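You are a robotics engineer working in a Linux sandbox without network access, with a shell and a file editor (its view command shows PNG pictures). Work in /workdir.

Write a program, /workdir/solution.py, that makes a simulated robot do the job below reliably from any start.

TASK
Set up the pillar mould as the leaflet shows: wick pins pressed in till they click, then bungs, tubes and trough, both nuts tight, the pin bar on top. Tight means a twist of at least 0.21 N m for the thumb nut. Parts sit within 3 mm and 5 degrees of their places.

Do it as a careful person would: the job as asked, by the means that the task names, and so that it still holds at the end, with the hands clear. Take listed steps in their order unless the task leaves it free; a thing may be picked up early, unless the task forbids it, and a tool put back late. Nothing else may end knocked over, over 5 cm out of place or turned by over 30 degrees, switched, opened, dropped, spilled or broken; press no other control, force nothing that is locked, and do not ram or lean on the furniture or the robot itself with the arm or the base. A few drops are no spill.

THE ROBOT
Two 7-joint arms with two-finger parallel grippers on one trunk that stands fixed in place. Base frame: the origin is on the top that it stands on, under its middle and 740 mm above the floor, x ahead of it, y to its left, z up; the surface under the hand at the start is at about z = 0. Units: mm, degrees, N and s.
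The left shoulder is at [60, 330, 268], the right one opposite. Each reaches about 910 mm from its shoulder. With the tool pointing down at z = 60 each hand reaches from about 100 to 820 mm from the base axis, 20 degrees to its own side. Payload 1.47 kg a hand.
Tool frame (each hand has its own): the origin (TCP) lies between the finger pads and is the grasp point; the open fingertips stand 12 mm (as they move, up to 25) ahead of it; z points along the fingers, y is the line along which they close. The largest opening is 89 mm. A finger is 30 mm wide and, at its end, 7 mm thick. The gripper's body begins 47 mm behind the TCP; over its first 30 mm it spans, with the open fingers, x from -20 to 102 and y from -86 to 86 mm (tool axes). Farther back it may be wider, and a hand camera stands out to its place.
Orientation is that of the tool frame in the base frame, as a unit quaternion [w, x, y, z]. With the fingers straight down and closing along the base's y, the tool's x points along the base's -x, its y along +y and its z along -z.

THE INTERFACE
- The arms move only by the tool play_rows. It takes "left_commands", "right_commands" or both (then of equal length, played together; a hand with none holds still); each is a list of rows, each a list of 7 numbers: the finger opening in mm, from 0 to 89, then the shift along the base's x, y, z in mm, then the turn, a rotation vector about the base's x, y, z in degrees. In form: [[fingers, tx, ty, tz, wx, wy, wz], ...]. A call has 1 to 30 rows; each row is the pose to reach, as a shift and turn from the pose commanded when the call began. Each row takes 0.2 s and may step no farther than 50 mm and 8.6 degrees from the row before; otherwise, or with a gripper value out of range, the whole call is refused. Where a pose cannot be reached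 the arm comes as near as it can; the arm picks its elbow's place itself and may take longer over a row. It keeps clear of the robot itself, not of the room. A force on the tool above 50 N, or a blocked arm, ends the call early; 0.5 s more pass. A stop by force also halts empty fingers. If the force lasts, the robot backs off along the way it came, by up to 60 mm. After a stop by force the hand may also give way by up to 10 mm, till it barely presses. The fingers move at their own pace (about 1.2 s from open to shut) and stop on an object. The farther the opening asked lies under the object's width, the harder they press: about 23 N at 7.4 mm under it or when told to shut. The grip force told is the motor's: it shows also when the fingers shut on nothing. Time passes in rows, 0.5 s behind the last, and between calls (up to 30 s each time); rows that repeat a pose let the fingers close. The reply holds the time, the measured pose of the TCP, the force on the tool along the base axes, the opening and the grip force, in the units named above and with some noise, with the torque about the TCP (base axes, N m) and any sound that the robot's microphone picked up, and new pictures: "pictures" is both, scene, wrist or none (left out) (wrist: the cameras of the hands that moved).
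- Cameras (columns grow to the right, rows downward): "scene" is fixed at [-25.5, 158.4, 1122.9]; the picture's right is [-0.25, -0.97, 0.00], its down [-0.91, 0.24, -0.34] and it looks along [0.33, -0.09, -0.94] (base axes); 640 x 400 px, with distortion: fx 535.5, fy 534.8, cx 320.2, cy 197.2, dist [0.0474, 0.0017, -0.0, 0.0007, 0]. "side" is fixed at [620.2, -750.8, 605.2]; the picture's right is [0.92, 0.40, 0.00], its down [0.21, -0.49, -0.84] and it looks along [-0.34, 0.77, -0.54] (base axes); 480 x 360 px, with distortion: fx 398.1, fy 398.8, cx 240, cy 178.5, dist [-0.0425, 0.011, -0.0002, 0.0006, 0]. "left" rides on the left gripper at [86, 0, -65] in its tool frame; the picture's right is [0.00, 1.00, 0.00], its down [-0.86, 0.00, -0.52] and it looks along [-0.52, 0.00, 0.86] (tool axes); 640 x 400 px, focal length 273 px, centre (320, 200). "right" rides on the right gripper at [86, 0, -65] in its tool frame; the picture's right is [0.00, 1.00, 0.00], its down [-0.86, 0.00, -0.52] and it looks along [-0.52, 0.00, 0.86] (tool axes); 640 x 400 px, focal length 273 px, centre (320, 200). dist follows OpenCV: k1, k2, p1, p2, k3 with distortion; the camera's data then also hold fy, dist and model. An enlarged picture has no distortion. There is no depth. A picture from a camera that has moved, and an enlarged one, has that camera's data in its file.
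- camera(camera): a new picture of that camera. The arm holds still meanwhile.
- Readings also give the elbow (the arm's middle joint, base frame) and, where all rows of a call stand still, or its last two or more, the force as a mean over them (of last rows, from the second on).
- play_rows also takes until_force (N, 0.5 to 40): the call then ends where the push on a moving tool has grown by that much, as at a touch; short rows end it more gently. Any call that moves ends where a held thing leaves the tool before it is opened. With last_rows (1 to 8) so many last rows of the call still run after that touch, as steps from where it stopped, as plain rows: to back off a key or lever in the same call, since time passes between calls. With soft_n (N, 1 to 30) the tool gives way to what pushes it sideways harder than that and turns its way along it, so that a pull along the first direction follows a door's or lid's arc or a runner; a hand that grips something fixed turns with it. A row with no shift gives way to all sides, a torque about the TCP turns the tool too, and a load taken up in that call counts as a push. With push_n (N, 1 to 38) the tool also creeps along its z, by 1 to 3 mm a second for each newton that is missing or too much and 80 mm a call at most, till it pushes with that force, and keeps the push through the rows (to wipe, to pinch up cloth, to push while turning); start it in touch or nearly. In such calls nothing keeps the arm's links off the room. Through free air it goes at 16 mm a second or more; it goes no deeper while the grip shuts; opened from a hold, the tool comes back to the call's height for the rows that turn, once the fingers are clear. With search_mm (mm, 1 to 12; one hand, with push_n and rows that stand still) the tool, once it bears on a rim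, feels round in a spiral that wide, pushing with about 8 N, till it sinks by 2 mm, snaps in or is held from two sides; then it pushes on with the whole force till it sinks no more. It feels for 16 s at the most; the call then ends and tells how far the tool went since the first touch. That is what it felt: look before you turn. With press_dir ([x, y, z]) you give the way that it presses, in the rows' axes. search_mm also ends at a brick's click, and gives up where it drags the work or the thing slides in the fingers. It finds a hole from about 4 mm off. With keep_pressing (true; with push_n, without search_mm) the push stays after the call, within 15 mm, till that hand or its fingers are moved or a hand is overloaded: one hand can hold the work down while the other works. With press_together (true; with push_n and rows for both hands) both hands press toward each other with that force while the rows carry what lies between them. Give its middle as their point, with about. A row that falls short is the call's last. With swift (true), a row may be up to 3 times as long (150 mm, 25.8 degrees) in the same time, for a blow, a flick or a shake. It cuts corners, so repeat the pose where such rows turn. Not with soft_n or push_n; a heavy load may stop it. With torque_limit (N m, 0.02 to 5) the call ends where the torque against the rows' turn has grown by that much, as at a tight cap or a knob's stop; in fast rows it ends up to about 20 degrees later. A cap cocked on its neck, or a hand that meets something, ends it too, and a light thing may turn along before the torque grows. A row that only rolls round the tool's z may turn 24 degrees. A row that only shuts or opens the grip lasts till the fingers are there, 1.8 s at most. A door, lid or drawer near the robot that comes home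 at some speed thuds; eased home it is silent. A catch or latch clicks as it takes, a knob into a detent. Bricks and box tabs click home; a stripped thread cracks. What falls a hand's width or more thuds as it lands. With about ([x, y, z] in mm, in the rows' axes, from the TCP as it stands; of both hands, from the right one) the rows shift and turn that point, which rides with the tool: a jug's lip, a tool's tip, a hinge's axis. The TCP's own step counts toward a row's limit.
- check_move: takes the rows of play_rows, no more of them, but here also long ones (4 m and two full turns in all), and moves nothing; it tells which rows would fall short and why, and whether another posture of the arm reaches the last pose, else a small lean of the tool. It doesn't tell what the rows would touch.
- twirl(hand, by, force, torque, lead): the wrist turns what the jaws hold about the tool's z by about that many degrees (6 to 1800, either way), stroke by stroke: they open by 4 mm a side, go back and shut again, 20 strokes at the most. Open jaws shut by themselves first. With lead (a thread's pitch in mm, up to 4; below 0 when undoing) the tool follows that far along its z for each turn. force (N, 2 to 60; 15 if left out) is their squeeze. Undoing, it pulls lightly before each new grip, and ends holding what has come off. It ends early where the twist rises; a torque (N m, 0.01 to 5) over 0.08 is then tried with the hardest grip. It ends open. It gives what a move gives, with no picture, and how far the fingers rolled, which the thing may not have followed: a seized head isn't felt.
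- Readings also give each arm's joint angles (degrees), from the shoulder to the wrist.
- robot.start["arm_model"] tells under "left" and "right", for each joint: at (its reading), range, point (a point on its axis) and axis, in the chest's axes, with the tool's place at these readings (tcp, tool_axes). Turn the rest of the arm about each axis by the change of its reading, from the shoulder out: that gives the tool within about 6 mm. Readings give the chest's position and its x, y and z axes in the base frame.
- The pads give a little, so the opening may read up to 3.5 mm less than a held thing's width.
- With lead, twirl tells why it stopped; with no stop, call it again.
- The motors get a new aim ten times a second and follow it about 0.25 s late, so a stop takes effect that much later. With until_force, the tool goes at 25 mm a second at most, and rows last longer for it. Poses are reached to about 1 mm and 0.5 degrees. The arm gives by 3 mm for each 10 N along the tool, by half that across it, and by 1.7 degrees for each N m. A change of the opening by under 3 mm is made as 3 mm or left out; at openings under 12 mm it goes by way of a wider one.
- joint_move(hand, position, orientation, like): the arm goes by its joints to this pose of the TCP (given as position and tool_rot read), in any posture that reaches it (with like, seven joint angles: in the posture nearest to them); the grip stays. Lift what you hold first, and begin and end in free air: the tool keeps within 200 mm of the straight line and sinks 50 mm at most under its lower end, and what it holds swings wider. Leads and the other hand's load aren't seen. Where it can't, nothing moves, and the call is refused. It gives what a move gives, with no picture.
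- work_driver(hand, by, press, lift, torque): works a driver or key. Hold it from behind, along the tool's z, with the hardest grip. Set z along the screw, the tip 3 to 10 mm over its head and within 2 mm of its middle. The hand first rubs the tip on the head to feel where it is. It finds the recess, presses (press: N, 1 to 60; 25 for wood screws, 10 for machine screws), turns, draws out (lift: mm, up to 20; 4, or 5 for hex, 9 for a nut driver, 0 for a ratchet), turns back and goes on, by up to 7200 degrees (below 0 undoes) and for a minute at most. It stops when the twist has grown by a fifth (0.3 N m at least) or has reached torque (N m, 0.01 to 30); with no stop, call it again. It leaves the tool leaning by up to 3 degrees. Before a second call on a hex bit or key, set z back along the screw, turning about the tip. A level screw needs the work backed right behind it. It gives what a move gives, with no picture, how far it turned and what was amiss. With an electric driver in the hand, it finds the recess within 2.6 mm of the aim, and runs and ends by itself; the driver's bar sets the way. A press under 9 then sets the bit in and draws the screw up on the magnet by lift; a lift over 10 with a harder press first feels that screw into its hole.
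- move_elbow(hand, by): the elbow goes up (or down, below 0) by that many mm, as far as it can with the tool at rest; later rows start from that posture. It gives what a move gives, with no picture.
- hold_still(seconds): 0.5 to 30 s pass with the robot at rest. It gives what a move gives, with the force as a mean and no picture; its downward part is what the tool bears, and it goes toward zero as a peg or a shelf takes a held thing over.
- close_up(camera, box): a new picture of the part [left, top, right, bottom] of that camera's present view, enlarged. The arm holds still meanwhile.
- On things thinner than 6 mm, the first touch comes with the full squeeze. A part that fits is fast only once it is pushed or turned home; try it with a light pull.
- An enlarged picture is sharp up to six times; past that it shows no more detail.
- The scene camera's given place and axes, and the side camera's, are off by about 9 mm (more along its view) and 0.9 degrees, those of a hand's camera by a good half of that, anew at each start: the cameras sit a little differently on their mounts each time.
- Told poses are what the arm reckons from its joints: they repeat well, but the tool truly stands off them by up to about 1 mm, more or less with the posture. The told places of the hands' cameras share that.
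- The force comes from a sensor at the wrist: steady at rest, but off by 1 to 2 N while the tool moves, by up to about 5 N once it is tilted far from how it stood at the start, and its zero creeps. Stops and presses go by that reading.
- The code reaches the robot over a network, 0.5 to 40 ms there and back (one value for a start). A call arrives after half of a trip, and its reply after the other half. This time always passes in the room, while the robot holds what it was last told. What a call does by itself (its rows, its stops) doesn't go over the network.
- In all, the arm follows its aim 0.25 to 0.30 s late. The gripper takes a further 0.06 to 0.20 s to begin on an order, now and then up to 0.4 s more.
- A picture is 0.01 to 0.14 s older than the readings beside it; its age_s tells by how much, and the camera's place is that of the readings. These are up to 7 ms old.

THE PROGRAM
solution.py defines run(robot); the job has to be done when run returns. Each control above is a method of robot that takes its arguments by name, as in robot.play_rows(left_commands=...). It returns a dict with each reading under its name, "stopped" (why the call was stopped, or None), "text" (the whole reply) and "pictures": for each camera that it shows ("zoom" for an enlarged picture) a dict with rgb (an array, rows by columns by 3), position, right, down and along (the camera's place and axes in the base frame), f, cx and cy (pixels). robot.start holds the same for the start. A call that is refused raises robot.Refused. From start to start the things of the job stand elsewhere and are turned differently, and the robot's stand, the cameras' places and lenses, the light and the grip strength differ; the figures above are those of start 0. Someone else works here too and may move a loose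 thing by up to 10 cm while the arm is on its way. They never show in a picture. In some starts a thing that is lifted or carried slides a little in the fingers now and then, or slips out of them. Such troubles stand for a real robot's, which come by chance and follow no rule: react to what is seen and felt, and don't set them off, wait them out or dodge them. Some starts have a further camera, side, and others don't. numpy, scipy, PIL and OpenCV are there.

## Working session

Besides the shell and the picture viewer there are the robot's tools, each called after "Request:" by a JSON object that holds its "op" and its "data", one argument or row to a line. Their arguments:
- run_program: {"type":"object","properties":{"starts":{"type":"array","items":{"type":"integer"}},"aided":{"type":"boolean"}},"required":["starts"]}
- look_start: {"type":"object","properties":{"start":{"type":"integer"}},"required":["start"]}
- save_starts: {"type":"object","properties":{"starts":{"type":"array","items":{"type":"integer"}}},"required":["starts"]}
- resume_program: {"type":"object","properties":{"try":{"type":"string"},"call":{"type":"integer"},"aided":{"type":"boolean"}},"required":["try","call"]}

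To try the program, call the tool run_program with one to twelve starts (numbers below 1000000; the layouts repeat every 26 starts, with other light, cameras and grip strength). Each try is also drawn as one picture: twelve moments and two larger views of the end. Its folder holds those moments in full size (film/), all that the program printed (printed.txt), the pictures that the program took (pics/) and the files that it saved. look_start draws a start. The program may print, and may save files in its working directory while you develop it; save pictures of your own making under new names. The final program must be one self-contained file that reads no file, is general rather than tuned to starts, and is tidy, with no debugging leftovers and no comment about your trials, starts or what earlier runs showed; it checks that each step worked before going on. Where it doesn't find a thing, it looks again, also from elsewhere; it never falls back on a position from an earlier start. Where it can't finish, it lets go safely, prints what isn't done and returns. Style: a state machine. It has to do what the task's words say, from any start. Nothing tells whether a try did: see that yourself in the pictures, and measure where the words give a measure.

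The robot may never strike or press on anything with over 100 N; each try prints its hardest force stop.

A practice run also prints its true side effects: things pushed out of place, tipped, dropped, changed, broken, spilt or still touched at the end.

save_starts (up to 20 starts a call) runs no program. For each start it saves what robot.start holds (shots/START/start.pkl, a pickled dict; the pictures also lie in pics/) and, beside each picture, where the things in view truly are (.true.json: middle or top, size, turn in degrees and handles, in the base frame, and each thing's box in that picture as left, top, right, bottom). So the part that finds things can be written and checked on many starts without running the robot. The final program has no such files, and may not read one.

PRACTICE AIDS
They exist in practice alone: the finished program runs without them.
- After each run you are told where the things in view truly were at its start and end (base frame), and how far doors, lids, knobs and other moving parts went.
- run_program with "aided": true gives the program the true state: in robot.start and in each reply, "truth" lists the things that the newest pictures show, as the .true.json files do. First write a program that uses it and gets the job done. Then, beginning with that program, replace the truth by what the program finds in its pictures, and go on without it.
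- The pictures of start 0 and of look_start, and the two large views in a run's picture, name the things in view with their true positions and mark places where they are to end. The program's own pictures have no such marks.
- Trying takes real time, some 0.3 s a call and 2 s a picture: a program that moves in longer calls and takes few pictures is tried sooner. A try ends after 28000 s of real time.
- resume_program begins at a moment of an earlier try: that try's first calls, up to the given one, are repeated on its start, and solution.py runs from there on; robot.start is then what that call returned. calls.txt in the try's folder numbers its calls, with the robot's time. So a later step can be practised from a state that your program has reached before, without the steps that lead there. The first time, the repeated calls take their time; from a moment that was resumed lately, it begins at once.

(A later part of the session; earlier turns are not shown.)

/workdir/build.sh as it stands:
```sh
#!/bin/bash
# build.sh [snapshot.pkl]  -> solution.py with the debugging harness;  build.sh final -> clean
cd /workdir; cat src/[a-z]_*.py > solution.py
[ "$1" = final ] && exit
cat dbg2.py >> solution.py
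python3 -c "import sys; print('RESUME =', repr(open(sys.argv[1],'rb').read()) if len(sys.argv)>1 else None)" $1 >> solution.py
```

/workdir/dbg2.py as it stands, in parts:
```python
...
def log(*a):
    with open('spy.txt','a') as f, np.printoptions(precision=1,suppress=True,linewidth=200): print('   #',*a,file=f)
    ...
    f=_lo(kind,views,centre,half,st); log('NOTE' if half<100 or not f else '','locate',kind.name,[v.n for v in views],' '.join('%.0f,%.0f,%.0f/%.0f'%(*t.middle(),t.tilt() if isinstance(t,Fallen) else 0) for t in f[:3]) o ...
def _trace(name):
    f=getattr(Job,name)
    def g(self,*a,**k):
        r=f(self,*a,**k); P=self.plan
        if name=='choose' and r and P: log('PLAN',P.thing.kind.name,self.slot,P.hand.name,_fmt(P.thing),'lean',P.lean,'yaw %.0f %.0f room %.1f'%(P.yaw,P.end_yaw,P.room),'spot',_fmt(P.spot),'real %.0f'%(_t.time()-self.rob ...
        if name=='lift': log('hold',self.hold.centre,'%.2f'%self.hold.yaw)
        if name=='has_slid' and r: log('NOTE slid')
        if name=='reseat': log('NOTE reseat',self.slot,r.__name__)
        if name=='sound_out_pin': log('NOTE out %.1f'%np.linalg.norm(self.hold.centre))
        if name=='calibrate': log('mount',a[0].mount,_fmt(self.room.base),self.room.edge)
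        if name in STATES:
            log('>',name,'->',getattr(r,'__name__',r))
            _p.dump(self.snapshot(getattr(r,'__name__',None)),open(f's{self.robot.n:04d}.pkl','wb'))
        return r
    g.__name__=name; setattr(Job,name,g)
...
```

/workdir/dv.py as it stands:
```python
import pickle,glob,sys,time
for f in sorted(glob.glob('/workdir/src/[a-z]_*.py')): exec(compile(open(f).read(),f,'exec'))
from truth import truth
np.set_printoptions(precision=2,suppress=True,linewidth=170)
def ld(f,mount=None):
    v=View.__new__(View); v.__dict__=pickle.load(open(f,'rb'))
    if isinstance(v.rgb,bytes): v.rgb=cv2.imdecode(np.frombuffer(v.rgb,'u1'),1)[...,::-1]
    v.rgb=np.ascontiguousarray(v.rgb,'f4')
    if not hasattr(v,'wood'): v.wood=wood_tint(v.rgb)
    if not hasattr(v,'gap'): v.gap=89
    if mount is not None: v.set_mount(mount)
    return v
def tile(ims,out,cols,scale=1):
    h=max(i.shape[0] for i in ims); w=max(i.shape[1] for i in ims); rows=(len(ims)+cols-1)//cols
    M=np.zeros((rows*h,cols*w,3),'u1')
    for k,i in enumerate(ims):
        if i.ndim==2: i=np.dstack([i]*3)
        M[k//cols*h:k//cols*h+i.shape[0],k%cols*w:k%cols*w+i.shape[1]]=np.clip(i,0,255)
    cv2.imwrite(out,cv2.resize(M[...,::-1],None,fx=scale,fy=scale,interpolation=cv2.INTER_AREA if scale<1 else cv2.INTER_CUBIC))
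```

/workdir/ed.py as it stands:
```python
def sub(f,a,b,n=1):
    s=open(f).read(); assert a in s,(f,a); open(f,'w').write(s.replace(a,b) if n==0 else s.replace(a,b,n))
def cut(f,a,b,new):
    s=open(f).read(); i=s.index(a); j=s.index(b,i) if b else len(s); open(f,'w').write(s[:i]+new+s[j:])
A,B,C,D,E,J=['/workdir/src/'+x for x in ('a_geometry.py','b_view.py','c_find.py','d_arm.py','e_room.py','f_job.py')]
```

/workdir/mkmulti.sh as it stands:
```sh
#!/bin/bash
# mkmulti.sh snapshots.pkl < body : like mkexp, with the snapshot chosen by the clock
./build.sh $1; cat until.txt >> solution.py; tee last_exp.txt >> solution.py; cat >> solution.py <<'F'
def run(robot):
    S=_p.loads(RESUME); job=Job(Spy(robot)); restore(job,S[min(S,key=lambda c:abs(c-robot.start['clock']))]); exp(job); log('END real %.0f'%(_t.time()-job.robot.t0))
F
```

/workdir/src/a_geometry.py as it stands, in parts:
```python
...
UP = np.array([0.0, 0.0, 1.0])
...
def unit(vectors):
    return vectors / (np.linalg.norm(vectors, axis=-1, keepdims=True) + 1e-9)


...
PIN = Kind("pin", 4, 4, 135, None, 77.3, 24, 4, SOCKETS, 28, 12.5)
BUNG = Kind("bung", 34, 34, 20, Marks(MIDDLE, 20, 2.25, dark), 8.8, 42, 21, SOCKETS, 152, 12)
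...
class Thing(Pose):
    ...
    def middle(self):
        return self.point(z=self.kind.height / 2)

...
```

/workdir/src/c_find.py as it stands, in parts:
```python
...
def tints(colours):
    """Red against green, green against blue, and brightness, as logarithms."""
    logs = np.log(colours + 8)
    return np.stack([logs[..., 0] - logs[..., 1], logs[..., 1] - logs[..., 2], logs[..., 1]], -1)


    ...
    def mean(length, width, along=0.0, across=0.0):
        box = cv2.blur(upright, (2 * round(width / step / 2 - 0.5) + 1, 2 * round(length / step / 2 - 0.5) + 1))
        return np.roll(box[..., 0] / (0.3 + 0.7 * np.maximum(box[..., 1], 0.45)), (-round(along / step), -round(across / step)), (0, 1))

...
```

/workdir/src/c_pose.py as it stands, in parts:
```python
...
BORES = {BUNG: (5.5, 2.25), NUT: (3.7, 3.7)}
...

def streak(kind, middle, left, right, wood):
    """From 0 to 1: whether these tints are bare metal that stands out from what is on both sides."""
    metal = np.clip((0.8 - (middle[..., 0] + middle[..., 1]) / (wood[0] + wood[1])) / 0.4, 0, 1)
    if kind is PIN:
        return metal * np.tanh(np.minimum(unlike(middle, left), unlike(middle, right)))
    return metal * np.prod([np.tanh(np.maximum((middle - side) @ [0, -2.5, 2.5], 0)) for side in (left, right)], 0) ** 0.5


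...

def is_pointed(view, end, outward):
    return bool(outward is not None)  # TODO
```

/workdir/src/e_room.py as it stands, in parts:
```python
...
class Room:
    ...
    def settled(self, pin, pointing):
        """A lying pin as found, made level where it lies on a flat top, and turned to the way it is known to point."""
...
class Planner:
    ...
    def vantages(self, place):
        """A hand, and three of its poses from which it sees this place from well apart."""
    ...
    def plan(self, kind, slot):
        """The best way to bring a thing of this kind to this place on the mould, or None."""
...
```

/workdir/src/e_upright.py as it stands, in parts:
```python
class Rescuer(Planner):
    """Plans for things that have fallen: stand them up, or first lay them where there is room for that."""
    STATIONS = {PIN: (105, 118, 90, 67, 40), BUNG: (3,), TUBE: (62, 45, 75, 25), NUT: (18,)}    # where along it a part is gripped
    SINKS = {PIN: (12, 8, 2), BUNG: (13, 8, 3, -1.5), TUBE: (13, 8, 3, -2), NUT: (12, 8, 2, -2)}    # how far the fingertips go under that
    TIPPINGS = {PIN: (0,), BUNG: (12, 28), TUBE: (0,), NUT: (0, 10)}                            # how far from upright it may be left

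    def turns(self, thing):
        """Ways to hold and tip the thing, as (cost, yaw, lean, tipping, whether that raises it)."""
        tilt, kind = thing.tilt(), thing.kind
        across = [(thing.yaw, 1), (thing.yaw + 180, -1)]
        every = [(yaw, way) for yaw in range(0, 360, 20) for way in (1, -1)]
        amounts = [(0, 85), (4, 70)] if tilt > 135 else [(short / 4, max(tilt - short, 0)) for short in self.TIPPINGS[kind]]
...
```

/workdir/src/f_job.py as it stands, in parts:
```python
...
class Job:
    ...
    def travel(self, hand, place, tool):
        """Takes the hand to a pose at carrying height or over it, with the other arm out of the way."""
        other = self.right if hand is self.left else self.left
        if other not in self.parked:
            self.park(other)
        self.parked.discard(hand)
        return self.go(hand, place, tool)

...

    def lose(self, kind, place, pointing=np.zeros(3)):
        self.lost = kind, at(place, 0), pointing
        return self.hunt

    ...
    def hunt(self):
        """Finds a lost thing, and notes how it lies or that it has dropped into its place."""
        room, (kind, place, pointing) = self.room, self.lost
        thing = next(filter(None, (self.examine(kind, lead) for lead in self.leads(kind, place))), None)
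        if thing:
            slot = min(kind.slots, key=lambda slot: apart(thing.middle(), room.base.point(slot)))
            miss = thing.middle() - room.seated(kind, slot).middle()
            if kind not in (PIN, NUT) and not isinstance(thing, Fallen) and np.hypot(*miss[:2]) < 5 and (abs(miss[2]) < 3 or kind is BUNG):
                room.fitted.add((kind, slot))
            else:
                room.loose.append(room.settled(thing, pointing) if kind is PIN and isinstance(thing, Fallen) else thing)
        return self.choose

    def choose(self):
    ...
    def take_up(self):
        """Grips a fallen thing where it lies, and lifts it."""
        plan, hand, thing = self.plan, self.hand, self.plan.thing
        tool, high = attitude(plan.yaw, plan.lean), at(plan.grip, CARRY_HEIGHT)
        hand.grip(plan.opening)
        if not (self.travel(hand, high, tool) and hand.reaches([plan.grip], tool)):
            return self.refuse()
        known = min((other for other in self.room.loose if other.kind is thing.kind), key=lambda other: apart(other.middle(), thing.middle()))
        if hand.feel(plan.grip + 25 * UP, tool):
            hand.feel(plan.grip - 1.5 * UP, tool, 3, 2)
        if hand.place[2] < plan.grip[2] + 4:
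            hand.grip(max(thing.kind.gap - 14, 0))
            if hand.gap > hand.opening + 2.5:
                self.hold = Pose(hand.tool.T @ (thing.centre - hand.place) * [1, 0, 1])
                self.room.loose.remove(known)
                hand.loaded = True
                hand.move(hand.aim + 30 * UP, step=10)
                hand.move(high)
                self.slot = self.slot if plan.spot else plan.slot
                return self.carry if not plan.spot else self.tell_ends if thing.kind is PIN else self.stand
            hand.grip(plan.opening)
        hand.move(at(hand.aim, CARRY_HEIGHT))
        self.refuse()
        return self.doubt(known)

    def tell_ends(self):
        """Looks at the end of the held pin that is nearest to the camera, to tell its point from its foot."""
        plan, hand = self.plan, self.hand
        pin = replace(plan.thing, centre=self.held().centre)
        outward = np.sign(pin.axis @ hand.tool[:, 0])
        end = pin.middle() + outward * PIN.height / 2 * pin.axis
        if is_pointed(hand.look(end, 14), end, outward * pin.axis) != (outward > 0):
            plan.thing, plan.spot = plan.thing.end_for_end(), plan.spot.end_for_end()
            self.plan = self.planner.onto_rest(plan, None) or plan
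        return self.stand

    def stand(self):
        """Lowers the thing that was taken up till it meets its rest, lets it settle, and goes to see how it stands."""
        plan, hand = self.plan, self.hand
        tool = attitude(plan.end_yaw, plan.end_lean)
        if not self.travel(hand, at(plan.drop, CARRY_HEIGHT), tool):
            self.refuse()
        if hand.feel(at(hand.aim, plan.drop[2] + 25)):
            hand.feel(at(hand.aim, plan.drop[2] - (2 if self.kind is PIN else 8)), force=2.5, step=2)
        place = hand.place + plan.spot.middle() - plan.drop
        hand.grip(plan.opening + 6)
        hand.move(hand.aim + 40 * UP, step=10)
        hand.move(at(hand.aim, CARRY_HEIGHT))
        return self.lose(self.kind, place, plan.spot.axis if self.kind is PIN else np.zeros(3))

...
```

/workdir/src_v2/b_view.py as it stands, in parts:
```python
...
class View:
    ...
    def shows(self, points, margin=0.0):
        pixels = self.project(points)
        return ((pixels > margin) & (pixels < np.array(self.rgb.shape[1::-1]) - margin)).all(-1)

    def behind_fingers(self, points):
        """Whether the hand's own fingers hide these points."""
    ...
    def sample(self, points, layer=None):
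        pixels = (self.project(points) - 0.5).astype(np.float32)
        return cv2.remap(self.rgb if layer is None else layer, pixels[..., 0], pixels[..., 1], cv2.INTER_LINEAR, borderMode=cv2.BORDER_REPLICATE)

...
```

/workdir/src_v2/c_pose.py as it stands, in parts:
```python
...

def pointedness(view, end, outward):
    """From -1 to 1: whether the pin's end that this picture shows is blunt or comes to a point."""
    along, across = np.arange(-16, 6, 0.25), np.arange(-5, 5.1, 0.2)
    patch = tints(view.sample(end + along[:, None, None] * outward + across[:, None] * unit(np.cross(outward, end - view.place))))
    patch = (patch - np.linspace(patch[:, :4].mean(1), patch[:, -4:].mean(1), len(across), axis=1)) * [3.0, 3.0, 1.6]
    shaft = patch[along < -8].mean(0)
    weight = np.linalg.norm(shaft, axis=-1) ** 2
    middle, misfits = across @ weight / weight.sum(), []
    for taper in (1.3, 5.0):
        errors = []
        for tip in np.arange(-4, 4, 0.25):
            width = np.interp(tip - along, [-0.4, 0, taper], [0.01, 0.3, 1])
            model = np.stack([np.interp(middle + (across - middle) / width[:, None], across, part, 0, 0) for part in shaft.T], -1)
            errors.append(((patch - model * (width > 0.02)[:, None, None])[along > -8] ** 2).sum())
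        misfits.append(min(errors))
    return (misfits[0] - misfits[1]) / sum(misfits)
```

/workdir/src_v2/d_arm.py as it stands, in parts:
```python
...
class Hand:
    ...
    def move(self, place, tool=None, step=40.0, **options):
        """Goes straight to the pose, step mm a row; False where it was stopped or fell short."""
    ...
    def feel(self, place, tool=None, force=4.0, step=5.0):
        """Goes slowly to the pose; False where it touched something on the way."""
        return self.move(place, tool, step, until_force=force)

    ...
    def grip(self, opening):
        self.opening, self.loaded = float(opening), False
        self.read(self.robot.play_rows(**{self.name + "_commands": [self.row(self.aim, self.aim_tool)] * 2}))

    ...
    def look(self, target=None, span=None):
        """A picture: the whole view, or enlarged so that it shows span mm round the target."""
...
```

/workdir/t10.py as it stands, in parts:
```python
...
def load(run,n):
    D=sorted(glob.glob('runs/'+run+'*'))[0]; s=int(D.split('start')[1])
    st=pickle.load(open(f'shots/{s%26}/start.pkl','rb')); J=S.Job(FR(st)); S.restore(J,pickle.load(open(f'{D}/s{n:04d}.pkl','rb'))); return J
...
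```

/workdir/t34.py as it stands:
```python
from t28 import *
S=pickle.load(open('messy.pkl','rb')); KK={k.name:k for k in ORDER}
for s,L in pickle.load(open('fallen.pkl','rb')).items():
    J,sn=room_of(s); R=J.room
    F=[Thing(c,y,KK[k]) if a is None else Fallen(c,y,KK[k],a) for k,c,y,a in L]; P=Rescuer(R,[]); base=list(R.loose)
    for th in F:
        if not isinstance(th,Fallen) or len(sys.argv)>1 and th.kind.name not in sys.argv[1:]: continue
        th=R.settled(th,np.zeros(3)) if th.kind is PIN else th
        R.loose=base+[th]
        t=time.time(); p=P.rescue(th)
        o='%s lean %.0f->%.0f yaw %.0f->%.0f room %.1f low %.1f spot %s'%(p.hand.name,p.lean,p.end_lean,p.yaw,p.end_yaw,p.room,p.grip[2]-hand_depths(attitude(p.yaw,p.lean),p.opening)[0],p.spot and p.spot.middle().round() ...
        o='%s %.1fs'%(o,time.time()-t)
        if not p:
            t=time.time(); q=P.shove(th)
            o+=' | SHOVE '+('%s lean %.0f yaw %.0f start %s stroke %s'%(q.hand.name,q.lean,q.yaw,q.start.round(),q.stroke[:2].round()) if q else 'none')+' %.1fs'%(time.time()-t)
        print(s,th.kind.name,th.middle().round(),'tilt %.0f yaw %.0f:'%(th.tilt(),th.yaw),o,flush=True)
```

View /workdir/m.png

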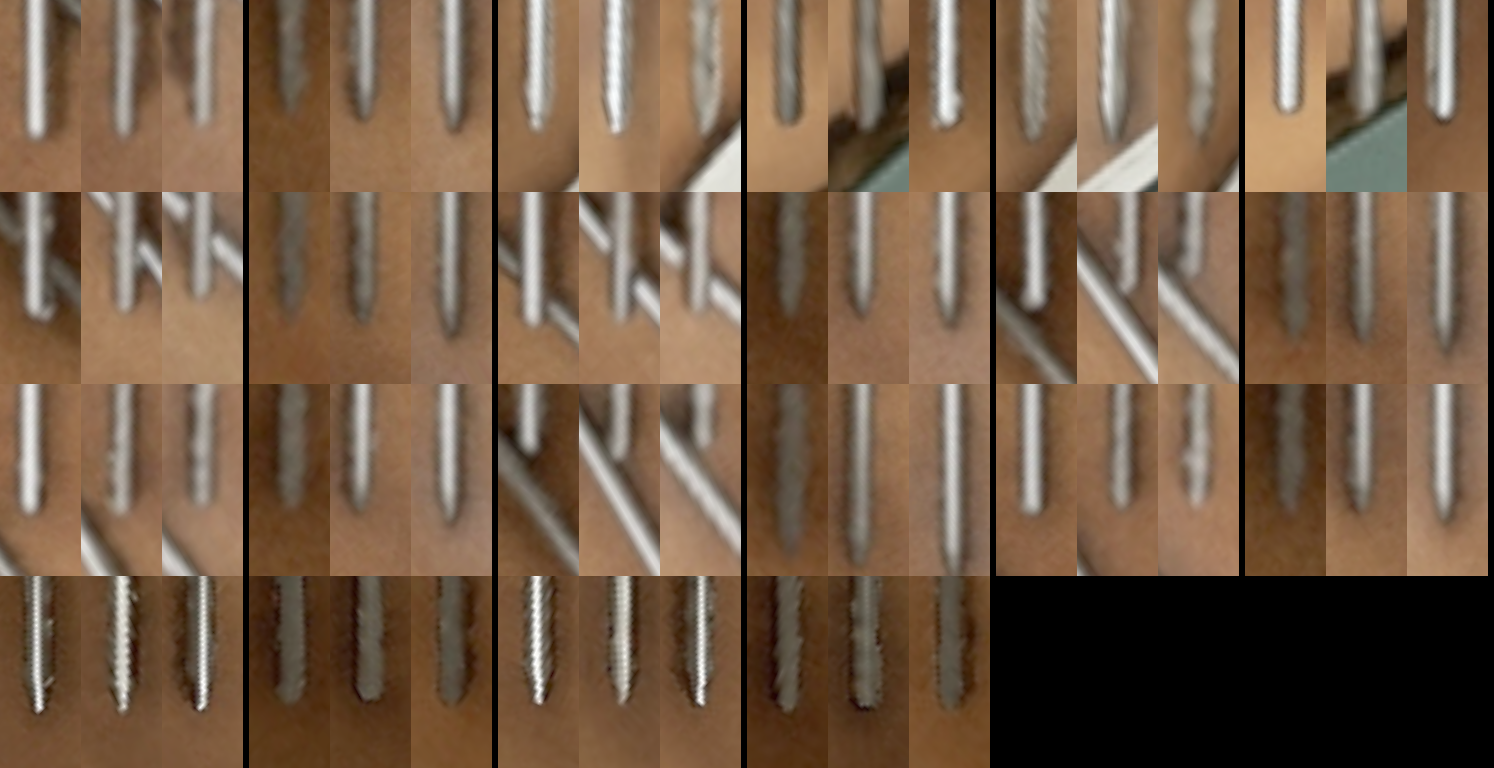

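```bash
cd /workdir && python3 - <<'F'
from ed import *
P='/workdir/src/c_pose.py'
sub(P,'''def streak(kind, middle, left, right, wood):
    """From 0 to 1: whether these tints are bare metal that stands out from what is on both sides."""
    metal = np.clip((0.8 - (middle[..., 0] + middle[..., 1]) / (wood[0] + wood[1])) / 0.4, 0, 1)
''','''def metallic(tint, wood):
    return np.clip((0.8 - (tint[..., 0] + tint[..., 1]) / (wood[0] + wood[1])) / 0.4, 0, 1)


def streak(kind, middle, left, right, wood):
    """From 0 to 1: whether these tints are bare metal that stands out from what is on both sides."""
    metal = metallic(middle, wood)
''')
cut(P,'def is_pointed',None,'''def pointedness(view, end, outward):
    """From -1 to 1: whether a pin's end near this place is blunt or pointed; 0 where the picture doesn't tell."""
    along, across = np.arange(-22, 14, 0.25), np.arange(-4.5, 4.6, 0.25)
    strip = end + along[:, None, None] * outward + across[:, None] * unit(np.cross(outward, end - view.place))
    widths = metallic(tints(cv2.GaussianBlur(view.sample(strip), (0, 0), 1.0)), view.wood).sum(1) / 4
    tip = 52 + int(np.argmax(widths[52:-12] < 0.7))
    shaft = widths[tip - 52:tip - 28]
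    if not view.shows(strip).all() or view.behind_fingers(end) or not 2 < shaft.min() < shaft.max() < 5.6 or widths[tip:tip + 8].max() > 0.7:
        return 0.0
    return float(np.clip((0.8 - widths[tip - 14:tip - 2].mean() / shaft.mean()) / 0.12, -1, 1))
''')
F
cat > t39.py <<'F'
from dv import *
for D,ns,c,a in pickle.load(open('pincases.pkl','rb')):
    vs=[ld(f'{D}/v{n:04d}.pkl') for n in ns]
    print(ns,(c+67*a).round(),a.round(1),[np.round([pointedness(v,end,out) for v in vs],1).tolist() for end,out in ((c,-a),(c+135*a,a))])
F
python3 t39.py
```

```text
[22, 25, 28] [353. 254.   6.] [ 0.9  0.5 -0. ] [[-0.9, -0.3, 1.0], [-0.2, 1.0, 1.0]]
[22, 25, 28] [314. 241.   2.] [0.2 1.  0. ] [[0.0, -0.8, 0.5], [0.0, -0.7, 0.0]]
[61, 64, 67] [432. -79.  19.] [-0.8  0.6  0. ] [[0.5, 0.7, 0.0], [-0.8, -1.0, -1.0]]
[89, 92, 95] [437. -74.  19.] [-0.8  0.6 -0. ] [[0.0, 0.1, 0.0], [-1.0, -1.0, -1.0]]
[117, 120, 123] [440. -68.  19.] [-0.8  0.6  0.2] [[0.0, 0.0, 0.2], [-0.6, 0.0, -0.6]]
[154, 157, 160] [ 424. -118.   19.] [-0.8  0.6 -0. ] [[-0.7, -1.0, -1.0], [0.0, 0.0, 0.0]]
[207, 210, 213] [366. 254.   6.] [ 0.8  0.6 -0. ] [[0.0, 0.0, 0.0], [0.1, 0.6, 0.0]]
[207, 210, 213] [322. 238.   2.] [ 0.2  1.  -0. ] [[0.0, 0.0, 0.0], [0.0, 0.0, 1.0]]
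[235, 238, 241] [367. 256.   5.] [ 0.9  0.5 -0. ] [[-1.0, 0.0, 0.0], [0.6, 0.9, 0.0]]
[235, 238, 241] [318. 248.   2.] [ 0.3  1.  -0. ] [[0.0, 0.2, 0.8], [0.0, 0.1, 1.0]]
[263, 266, 269] [373. 254.   5.] [ 0.8  0.6 -0. ] [[0.0, 0.0, 0.0], [-0.4, 0.3, 0.0]]
[263, 266, 269] [324. 246.   2.] [0.3 1.  0. ] [[0.1, 0.0, 1.0], [0.2, -1.0, 0.5]]
[297, 300, 303] [375. 257.   4.] [0.8 0.6 0. ] [[-1.0, 0.0, 0.0], [0.1, 0.8, 0.0]]
[297, 300, 303] [321. 248.   2.] [0.3 0.9 0. ] [[0.0, 0.4, 0.0], [0.0, -1.0, 0.4]]
[325, 328, 331] [375. 253.   4.] [0.8 0.6 0. ] [[1.0, 1.0, 0.0], [-0.3, -0.0, 1.0]]
[325, 328, 331] [333. 244.   2.] [0.3 1.  0. ] [[0.4, -1.0, 1.0], [0.0, 0.0, 0.6]]
[353, 356, 359] [385. 251.   4.] [ 0.8  0.6 -0. ] [[-1.0, -1.0, -0.3], [0.6, 0.4, 0.0]]
[353, 356, 359] [329. 248.   2.] [ 0.3  0.9 -0. ] [[0.0, -0.3, 0.0], [0.0, -0.2, 0.0]]
[104, 107, 112] [394. 598.   2.] [ 0.8  0.6 -0. ] [[0.5, 0.5, 0.8], [0.0, -1.0, 0.0]]
[66, 69, 74] [390. 596.   2.] [ 0.8  0.6 -0. ] [[1.0, 0.7, 0.9], [-1.0, 0.0, 0.0]]
[128, 131, 136] [389. 595.   2.] [ 0.8  0.6 -0. ] [[0.8, 0.8, 0.9], [0.0, -0.6, 0.0]]
```

```bash
cd /workdir && python3 - <<'F'
from ed import *
U='/workdir/src/e_upright.py'
sub(U,'PIN: (12, 8, 2), BUNG','PIN: (12, 8, 5), BUNG')
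cut(J,'    def tell_ends','    def stand(','')
sub(J,'return self.carry if not plan.spot else self.tell_ends if thing.kind is PIN else self.stand','return self.stand if plan.spot else self.carry')
sub(J,'''        if hand.feel(plan.grip + 25 * UP, tool):
            hand.feel(plan.grip - 1.5 * UP, tool, 3, 2)
        if hand.place[2] < plan.grip[2] + 4:
            hand.grip(max(thing.kind.gap - 14, 0))
            if hand.gap > hand.opening + 2.5:
''','''        if hand.feel(plan.grip + 25 * UP, tool):
            hand.feel(plan.grip - 1.5 * UP, tool, 3, 2)
        if hand.place[2] < plan.grip[2] + 4:
            if hand.touched and thing.kind is PIN:
                hand.move(hand.aim - 2 * UP)    # else the fingertips ride up over the pin
            hand.grip(max(thing.kind.gap - 14, 0))
            if hand.opening + 2.5 < hand.gap < thing.kind.width + 3:
''')
sub(J,'''    def lose(self''','''    def pointing(self, pin):
        """The way that a lying pin points, from close pictures of both its ends: the longer, the surer."""
        hand, poses = self.planner.vantages(pin.middle())
        ends = [(pin.middle() + way * PIN.height / 2 * pin.axis, way * pin.axis) for way in (1, -1)]
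        return sum((outward * pointedness(hand.look(end, 20), end, outward) / 2
                    for pose in poses if self.travel(hand, *pose) for end, outward in ends), np.zeros(3))

    def lose(self''')
sub(J,'''            else:
                room.loose.append(room.settled(thing, pointing) if kind is PIN and isinstance(thing, Fallen) else thing)
''','''            elif kind is PIN and isinstance(thing, Fallen):
                room.loose.append(room.settled(thing, pointing + self.pointing(thing)))
            else:
                room.loose.append(thing)
''')
sub('dbg2.py','def _trace(name):','''_pt=pointedness
def pointedness(v,e,o):
    r=_pt(v,e,o); _p.dump((e,o),open(f'e{v.n:04d}.pkl','wb')); log('NOTE pt',v.n,'%.1f'%r); return r
def _trace(name):''')
F
python3 - <<'F'
import pickle,numpy as np
np.set_printoptions(precision=0,suppress=True)
for c,s in pickle.load(open('/workdir/messy_by_clock.pkl','rb')).items():
    print(c,s['fitted'],[(t[2],t[0].round().tolist(),round(float(np.degrees(np.arccos(t[3][2]))))) for t in s['loose'] if t[3] is not None])
F
timeout 500 python3 t34.py
```

```text
53 tube [ 406. -311.   19.] tilt 90 yaw 34: right lean 0->0 yaw 34->30 room 10.0 low 7.0 spot [ 495. -371.   45.] 0.8s
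53 bung [ 463. -290.   14.] tilt 106 yaw 27: right lean -15->-15 yaw 40->42 room 10.0 low 4.7 spot [ 495. -371.   10.] 1.1s
53 tube [ 283. -370.   18.] tilt 89 yaw 79: right lean 35->-56 yaw 439->240 room 10.0 low 5.3 spot [ 315. -377.   45.] 0.4s
53 bung [366. 147.  13.] tilt 110 yaw 169: right lean 35->-63 yaw 349->245 room 2.0 low 3.5 spot [ 495. -371.   10.] 2.9s
53 pin [303. -55.  14.] tilt 90 yaw 102: right lean -8->-8 yaw 282->150 room 9.5 low 11.4 spot [216. -13.  18.] 2.1s
54 tube [ 493. -160.   17.] tilt 89 yaw 101: right lean 35->-54 yaw 281->201 room 10.0 low 4.5 spot [ 487. -166.   45.] 0.3s
54 tube [191. 125.  16.] tilt 90 yaw 102: right lean 0->0 yaw 462->247 room 10.0 low 19.6 spot [248. 123.  45.] 0.6s
54 bung [371. 560.  15.] tilt 105 yaw 6: left lean 35->-58 yaw 186->133 room 7.7 low 4.6 spot [425. 482.  10.] 0.9s
54 nut [ 405. -126.   12.] tilt 180 yaw 56: right lean 35->-50 yaw 80->281 room 10.0 low 2.1 spot [ 410. -119.   12.] 0.6s
54 nut [ 39. -51.  14.] tilt 93 yaw 116: None 0.6s | SHOVE none 3.4s
54 pin [294. 360.   2.] tilt 90 yaw 92: None 0.1s | SHOVE left lean 20 yaw 125 start [281. 312.  29.] stroke [ 4. 23.] 0.7s
54 pin [350. 208.  14.] tilt 90 yaw 101: left lean -8->-8 yaw 281->193 room 2.3 low 11.4 spot [175.  -7.  18.] 1.1s
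54 pin [342. 309.  14.] tilt 90 yaw 105: left lean 15->15 yaw 105->12 room 8.0 low 11.2 spot [175.  -7.  18.] 1.5s
59 tube [ 267. -451.   18.] tilt 89 yaw 32: right lean -45->46 yaw 212->143 room 10.0 low 4.7 spot [ 262. -483.   45.] 0.5s
59 bung [339. 532.  12.] tilt 80 yaw -132: None 0.3s | SHOVE left lean -55 yaw 260 start [337. 519.  48.] stroke [ -5. -28.] 0.6s
59 tube [ 399. -118.   20.] tilt 94 yaw 80: right lean 35->-51 yaw 440->242 room 5.2 low 15.1 spot [ 441. -383.   45.] 1.8s
59 bung [397. 150.   9.] tilt 179 yaw 79: left lean -55->30 yaw 100->156 room 9.0 low 8.4 spot [365. 192.  10.] 1.4s
59 tube [ 400. -360.   16.] tilt 91 yaw 115: right lean 35->-54 yaw 475->242 room 10.0 low 4.2 spot [ 441. -383.   45.] 0.5s
59 nut [339. -93.  24.] tilt 69 yaw 150: right lean -45->24 yaw 150->175 room 2.3 low 18.3 spot [ 396. -358.   12.] 2.2s
59 nut [ 414. -169.   13.] tilt 179 yaw 113: left lean -55->30 yaw 180->156 room 4.8 low 1.5 spot [365. 192.  12.] 2.6s
59 pin [302. 115.   2.] tilt 90 yaw 70: left lean -15->-15 yaw 70->5 room 6.9 low -0.8 spot [129. -38.  18.] 0.4s
59 pin [278. -29.   2.] tilt 90 yaw 89: None 0.1s | SHOVE right lean 20 yaw 179 start [268. -29.  29.] stroke [-58.   1.] 1.2s
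59 pin [310.  10.  14.] tilt 90 yaw 94: left lean -15->-15 yaw 274->365 room 8.6 low 11.2 spot [135. -96.  18.] 0.8s
64 tube [277. -87.  32.] tilt 93 yaw 35: right lean 35->-52 yaw 395->102 room 10.0 low 20.8 spot [ 427. -384.   45.] 1.7s
64 tube [ 362. -180.   30.] tilt 89 yaw 125: right lean -55->36 yaw 305->172 room 10.0 low 16.4 spot [ 427. -384.   45.] 1.4s
64 pin [353. 257.   6.] tilt 92 yaw 28: left lean 25->23 yaw 208->198 room 10.0 low 0.6 spot [239. 375.  30.] 17.1s
64 pin [350. 180.  13.] tilt 98 yaw 100: left lean 0->8 yaw 100->142 room 7.2 low 1.0 spot [429. -79.  18.] 2.6s
64 pin [313. 243.   2.] tilt 90 yaw 78: left lean 15->15 yaw 258->182 room 2.2 low -0.8 spot [221.  47.  18.] 0.4s
66 tube [ 302. -162.   16.] tilt 91 yaw 167: right lean 35->-56 yaw 347->281 room 9.3 low 3.8 spot [ 304. -181.   45.] 0.3s
66 bung [518. 733.  12.] tilt 156 yaw 17: None 0.3s | SHOVE none 2.3s
66 bung [390. 106.  14.] tilt 111 yaw -29: left lean 25->-58 yaw 151->253 room 2.4 low 9.5 spot [469. 348.  10.] 1.9s
66 tube [ 457. -310.   16.] tilt 89 yaw -18: left lean -55->36 yaw 162->210 room 10.0 low 3.4 spot [441. 298.  45.] 1.8s
66 nut [ 445. -271.   11.] tilt 180 yaw 100: right lean 15->-55 yaw 40->188 room 10.0 low 2.6 spot [ 441. -278.   12.] 0.3s
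66 pin [298. 463.   2.] tilt 90 yaw 67: left lean 15->15 yaw 247->180 room 4.0 low -0.8 spot [234.  13.  18.] 0.6s
66 pin [309. 265.  11.] tilt 98 yaw 65: left lean 0->-8 yaw 245->180 room 10.0 low 1.0 spot [234.  13.  18.] 0.7s
66 pin [315. 104.  18.] tilt 85 yaw 83: left lean -8->-13 yaw 83->170 room 1.9 low 12.8 spot [349. 500.  30.] 0.4sTraceback (most recent call last):
  File "<stdin>", line 4, in <module>
IndexError: tuple index out of range
```

```bash
cd /workdir && python3 - <<'F'
import pickle,numpy as np
for c,s in pickle.load(open('/workdir/messy_by_clock.pkl','rb')).items():
    print(c,s['fitted'],[(t[2],t[0].round().tolist(),round(float(np.degrees(np.arccos(t[3][2]))))) for t in s['loose'] if len(t)>3 and t[3] is not None])
F
./mkmulti.sh messy_by_clock.pkl <<'E'
def exp(job):
    R=job.room; state=job.choose
    R.loose=[R.settled(t,np.zeros(3)) if t.kind is PIN and isinstance(t,Fallen) else t for t in R.loose]
    job.count=lambda *a: None
    plans=job.plans
    def lumps_first():
        R.loose.sort(key=lambda t: (t.kind not in BORES, not getattr(t,'sure',False), t.kind is not PIN)); return plans()
    job.plans=lumps_first
    leads=job.leads; job.leads=lambda k,p: islice(leads(k,p),1)
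    while state and state!=job.approach and state!=job.look_again and not (state==job.choose and _t.time()-job.robot.t0>1200):
        try: state=state()
        except Slipped: state=job.recover
        except Stuck as e: log('NOTE stuck',e); break
    log('NOTE left', [(t.kind.name,t.middle().round()) for t in R.loose if isinstance(t,Fallen)])
E
```

```text
526.3 [] [('pin', [317.0, -121.0, 14.0], 88), ('bung', [455.0, -294.0, 17.0], 106), ('bung', [375.0, 145.0, 17.0], 110), ('tube', [369.0, -336.0, 19.0], 90), ('tube', [275.0, -414.0, 17.0], 89)]
553.3 [] [('pin', [296.0, 292.0, 3.0], 90), ('pin', [364.0, 141.0, 14.0], 91), ('pin', [360.0, 244.0, 12.0], 89), ('bung', [361.0, 559.0, 18.0], 105), ('nut', [405.0, -126.0, 24.0], 180), ('nut', [44.0, -62.0, 15.0], 93), ('tube', [502.0, -204.0, 16.0], 89), ('tube', [201.0, 81.0, 16.0], 90)]
605.1 [] [('pin', [279.0, 51.0, 3.0], 90), ('pin', [277.0, -97.0, 2.0], 90), ('pin', [315.0, -57.0, 12.0], 90), ('bung', [346.0, 539.0, 10.0], 80), ('bung', [397.0, 150.0, 19.0], 179), ('nut', [348.0, -99.0, 20.0], 69), ('nut', [414.0, -169.0, 25.0], 179), ('tube', [228.0, -474.0, 17.0], 89), ('tube', [392.0, -163.0, 23.0], 94), ('tube', [419.0, -401.0, 17.0], 91)]
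500.0 [] [('pin', [293.0, 225.0, 8.0], 92), ('pin', [361.0, 114.0, 23.0], 98), ('pin', [299.0, 177.0, 3.0], 90), ('tube', [240.0, -113.0, 34.0], 93), ('tube', [388.0, -217.0, 29.0], 89)]
582.7 [] [('pin', [272.0, 401.0, 2.0], 90), ('pin', [281.0, 204.0, 21.0], 98), ('pin', [306.0, 38.0, 12.0], 85), ('bung', [514.0, 732.0, 21.0], 156), ('bung', [382.0, 110.0, 17.0], 111), ('nut', [445.0, -271.0, 23.0], 180), ('tube', [346.0, -171.0, 17.0], 91), ('tube', [414.0, -297.0, 16.0], 89)]
```

Request:
{"op": "resume_program", "data": {
  "try": "runs/039_start59",
  "call": 412
}}

```text
start 59: the program ran to its end; ended at 1861 s after 633 calls; force stops 0; side effects: none; picture: runs/045_start59/film.png
truly, at the start (base frame, mm): mould base middle [336.0, -109.0, 63.0], turned -89.0 degrees; bung middle [402.0, 115.0, 10.0], turned 67.0 degrees; mould tube middle [317.0, -405.0, 45.0], turned -56.0 degrees; bung middle [455.0, 211.0, 10.0], turned -143.0 degrees; mould tube middle [233.0, -320.0, 45.0], turned -52.0 degrees; bung middle [279.0, 328.0, 10.0], turned -8.0 degrees; mould tube middle [425.0, -304.0, 45.0], turned -82.0 degrees; bung middle [382.0, 300.0, 10.0], turned -82.0 degrees; mould tube middle [442.0, -253.0, 45.0], turned -7.0 degrees; bung middle [128.0, 173.0, 10.0], turned 20.0 degrees; mould tube middle [529.0, -365.0, 45.0], turned 154.0 degrees; pouring trough middle [135.0, -67.0, 8.0], turned 95.0 degrees; pin bar middle [435.0, -62.0, 8.0], turned 94.0 degrees; wick pin middle [270.0, 268.0, 74.0], turned 86.0 degrees; wick pin middle [268.0, 228.0, 74.0], turned 86.0 degrees; wick pin middle [268.0, 186.0, 74.0], turned 86.0 degrees
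truly, at the end (base frame, mm): mould base middle [336.0, -109.0, 63.0], turned -89.0 degrees; bung middle [402.0, 115.0, 10.0], turned 67.0 degrees; mould tube middle [267.0, -453.0, 16.0], turned -58.0 degrees; bung middle [455.0, 211.0, 10.0], turned -143.0 degrees; mould tube middle [233.0, -320.0, 45.0], turned -52.0 degrees; bung middle [341.0, 531.0, 12.0], turned -40.0 degrees; mould tube middle [402.0, -115.0, 16.0], turned -6.0 degrees; bung middle [475.0, 294.0, 10.0], turned 131.0 degrees; mould tube middle [442.0, -253.0, 45.0], turned -7.0 degrees; bung middle [128.0, 173.0, 10.0], turned 20.0 degrees; mould tube middle [402.0, -360.0, 16.0], turned 26.0 degrees; pouring trough middle [135.0, -67.0, 8.0], turned 95.0 degrees; pin bar middle [435.0, -62.0, 8.0], turned 94.0 degrees; wick pin middle [300.0, 116.0, 2.0], turned 161.0 degrees; wick pin middle [280.0, -30.0, 2.0], turned -1.0 degrees; wick pin middle [310.0, 9.0, 14.0], turned -175.0 degrees
The pin slipped out of the fingers.
```

Request:
{"op": "resume_program", "data": {
  "try": "runs/039_start54",
  "call": 373
}}

```text
start 54: the program ran to its end; ended at 1846 s after 639 calls; force stops 0; side effects: pm nut2 on the floor; picture: runs/046_start54/film.png
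truly, at the start (base frame, mm): mould base middle [362.0, 229.0, 63.0], turned -87.0 degrees; bung middle [93.0, 477.0, 10.0], turned -92.0 degrees; mould tube middle [230.0, -156.0, 45.0], turned 92.0 degrees; bung middle [509.0, 605.0, 10.0], turned 147.0 degrees; mould tube middle [336.0, -72.0, 45.0], turned -174.0 degrees; bung middle [129.0, 550.0, 10.0], turned 57.0 degrees; mould tube middle [506.0, -119.0, 45.0], turned 80.0 degrees; bung middle [389.0, 575.0, 10.0], turned -19.0 degrees; mould tube middle [377.0, -146.0, 45.0], turned -42.0 degrees; bung middle [405.0, 653.0, 10.0], turned -124.0 degrees; mould tube middle [290.0, -186.0, 45.0], turned 113.0 degrees; pouring trough middle [158.0, 80.0, 8.0], turned -78.0 degrees; pin bar middle [459.0, 177.0, 8.0], turned 97.0 degrees; wick pin middle [269.0, 566.0, 74.0], turned 86.0 degrees; wick pin middle [266.0, 526.0, 74.0], turned 86.0 degrees; wick pin middle [265.0, 484.0, 74.0], turned 86.0 degrees
truly, at the end (base frame, mm): mould base middle [362.0, 229.0, 63.0], turned -87.0 degrees; bung middle [93.0, 477.0, 10.0], turned -92.0 degrees; mould tube middle [230.0, -156.0, 45.0], turned 92.0 degrees; bung middle [509.0, 605.0, 10.0], turned 147.0 degrees; mould tube middle [336.0, -72.0, 45.0], turned -174.0 degrees; bung middle [129.0, 550.0, 10.0], turned 57.0 degrees; mould tube middle [492.0, -160.0, 16.0], turned 11.0 degrees; bung middle [391.0, 581.0, 10.0], turned -15.0 degrees; mould tube middle [192.0, 124.0, 16.0], turned 12.0 degrees; bung middle [440.0, 493.0, 10.0], turned -161.0 degrees; mould tube middle [290.0, -186.0, 45.0], turned 113.0 degrees; pouring trough middle [158.0, 80.0, 8.0], turned -78.0 degrees; pin bar middle [459.0, 177.0, 8.0], turned 97.0 degrees; wick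 pin middle [296.0, 361.0, 2.0], turned 3.0 degrees; wick pin middle [362.0, 229.0, 80.0], turned 45.0 degrees; wick pin middle [396.0, 211.0, 16.0], turned -56.0 degrees
The nut slipped out of the fingers.
```

```bash
cd /workdir; ./brief.sh 045* 046* | cut -c1-330
```

```text
== 045*
0: bung -100 l (346 539) lean-55 T52.4 {locate bung [24, 27, 30] NONE}
30: bung -100 l (397 150) lean-55 RELAY T30.0 {locate bung [60, 63, 66] 393,267,12/110}
66: nut -100 r (348 -99) lean-45 RELAY T33.1 {locate nut [98, 101, 104] 532,-383,12/0}
104: nut -100 r (414 -169) lean-20 T51.9 {locate nut [125, 128, 131] 416,-167,13/180}
131: bung -100 l (402 264) RELAY T25.1 {locate bung [163, 166, 169] 395,268,14/107}
169: nut -100 r (416 -167) lean20 T51.8 {locate nut [192, 195, 198] 413,-171,12/179}
198: bung -100 l (386 264) lean35 RELAY T25.3 {locate bung [230, 233, 236] 475,294,10/0}
236: nut -100 r (413 -171) lean20 T52.3 {locate nut [259, 262, 265] 414,-171,13/179}
265: nut -100 r (414 -171) T48.5 {locate nut [286, 289, 292] 416,-170,13/179}
292: nut -100 l (416 -170) lean-20 T52.1 {locate nut [317, 320, 323] 417,-169,13/179}
323: nut -100 l (417 -170) lean20 T51.7 T52.3 {locate nut [349, 352, 355] 412,-179,13/176}
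355: nut -100 r (413 -180) lean20 T50.0 {locate nut [376, 379, 382] 408,-196,13/180}
382: nut -100 r (408 -196) lean20 T52.1 {locate nut [403, 406, 409] 408,-197,13/179}
409: nut -100 l (408 -198) lean20 T51.9 {locate nut [436, 439, 442] 408,-203,13/180}
442: nut -100 r (408 -203) RELAY T25.4 {locate nut [472, 475, 478] 472,-480,12/179}
478: nut -100 r (472 -480) lean35 RELAY T28.2 {locate nut [508, 511, 514] 463,-484,12/65}
514: nut -100 r (452 -486) lean25 RELAY T28.9 {locate nut [544, 547, 550] 471,-480,12/0}
550: pin -100 l (279 51) lean-15 RELAY T28.5 LEFT@562 {locate pin [576, 579, 582] 302,116,2/90} {pt 585 -1.0} {pt 586 0.5} {pt 589 0.0} {pt 590 0.0} {pt 593 0.0} {pt 594 0.0}
594: pin -100 l (325 180) {locate pin [615, 618, 621] 301,116,2/90} {pt 624 0.0} {pt 625 0.8} {pt 628 0.0} {pt 629 1.0} {pt 632 1.0} {pt 633 0.0} {left [('pin', array([278., -29.,   2.])), ('pin', array([310.,  10.,  14.])), ('tube', array([ 267., -451.,   18.])), ('tube', array([ 399., -118.,   20.])), ('tube', array([ 400., -3
== 046*
0: bung -100 l (361 559) lean35 RELAY T25.4 {locate bung [30, 33, 36] 440,494,10/0}
36: nut -100 r (405 -126) lean35 RELAY T27.6 {locate nut [68, 71, 74] 386,-205,12/66}
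74: nut -100 r (386 -216) lean25 RELAY THUD@87 LEFT@87 THUD, THUD, THUD, THUD@88 {locate nut [92, 95, 98] NONE}
98: pin -100 l (296 292) lean20 {locate pin [123, 126, 129] 295,361,2/90 342,310,13/89} {pt 132 0.0} {pt 133 1.0} {pt 136 -0.3} {pt 137 0.0} {pt 140 1.0} {pt 141 0.6}
141: pin -100 l (364 142) {locate pin [162, 165, 168] 296,195,2/90} {pt 171 -1.0} {pt 172 1.0} {pt 175 -1.0} {pt 176 0.0} {pt 179 0.0} {pt 180 0.0}
180: pin -100 l (277 260) lean8 RELAY T26.7 T42.2 {locate pin [219, 222, 226] 175,-8,18/90} {pt 230 0.6} {pt 231 -0.9} {pt 234 1.0} {pt 235 -1.0} {pt 239 -0.1} {pt 240 -1.0}
240: pin -100 l (109 -22) lean35 nomark@257 nomark@259 T150.1 T149.9 {out 138.8} T149.7 pppppppppppp
285: pin 0 l (109 -22) lean35 {reseat 0.0 hunt} {locate pin [305, 308, 311] 403,259,14/90 343,308,15/90} {pt 314 0.7} {pt 315 0.0} {pt 318 1.0} {pt 319 0.0} {pt 322 0.0} {pt 323 0.0}
323: pin -100 l (372 199) RELAY T36.9 T40.1 {locate pin [356, 359, 363] 164,50,19/90} {pt 367 1.0} {pt 368 -0.5} {pt 371 1.0} {pt 372 0.0} {pt 376 1.0} {pt 377 -1.0}
377: pin -100 r (98 35) lean35 nomark@394 T135.6 ppp SNAP@402
405: pin -100 l (360 244) lean-15 RELAY T39.8 T42.8 {locate pin [443, 446, 450] 175,-8,18/90} {pt 454 -0.8} {pt 455 0.9} {pt 458 -1.0} {pt 459 0.8} {pt 463 -1.0} {pt 464 1.0}
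464: pin -100 l (241 6) RELAY T38.6 {locate pin [501, 504, 508] 176,-8,18/90} {pt 512 1.0} {pt 513 -1.0} {pt 516 1.0} {pt 517 -0.6} {pt 521 0.0} {pt 522 -0.8}
522: pin -100 l (110 -23) RELAY T39.2 {locate pin [557, 560, 564] 177,-8,18/90} {pt 568 1.0} {pt 569 -1.0} {pt 572 1.0} {pt 573 -0.7} {pt 577 0.7} {pt 578 -1.0}
578: pin -100 l (111 -24) lean35 nomark@595 nomark@597 T144.3 T144.3 T134.3 {out 123.4} T144.4 T144.4 T144.4 T144.2 T134.6 pppppppppppp {left [('nut', array([ 39., -51.,  14.])), ('pin', array([295., 361.,   2.])), ('tube', array([ 493., -160.,   17.])), ('tube', array([191., 125.,  16.]))]} END real 1205
```

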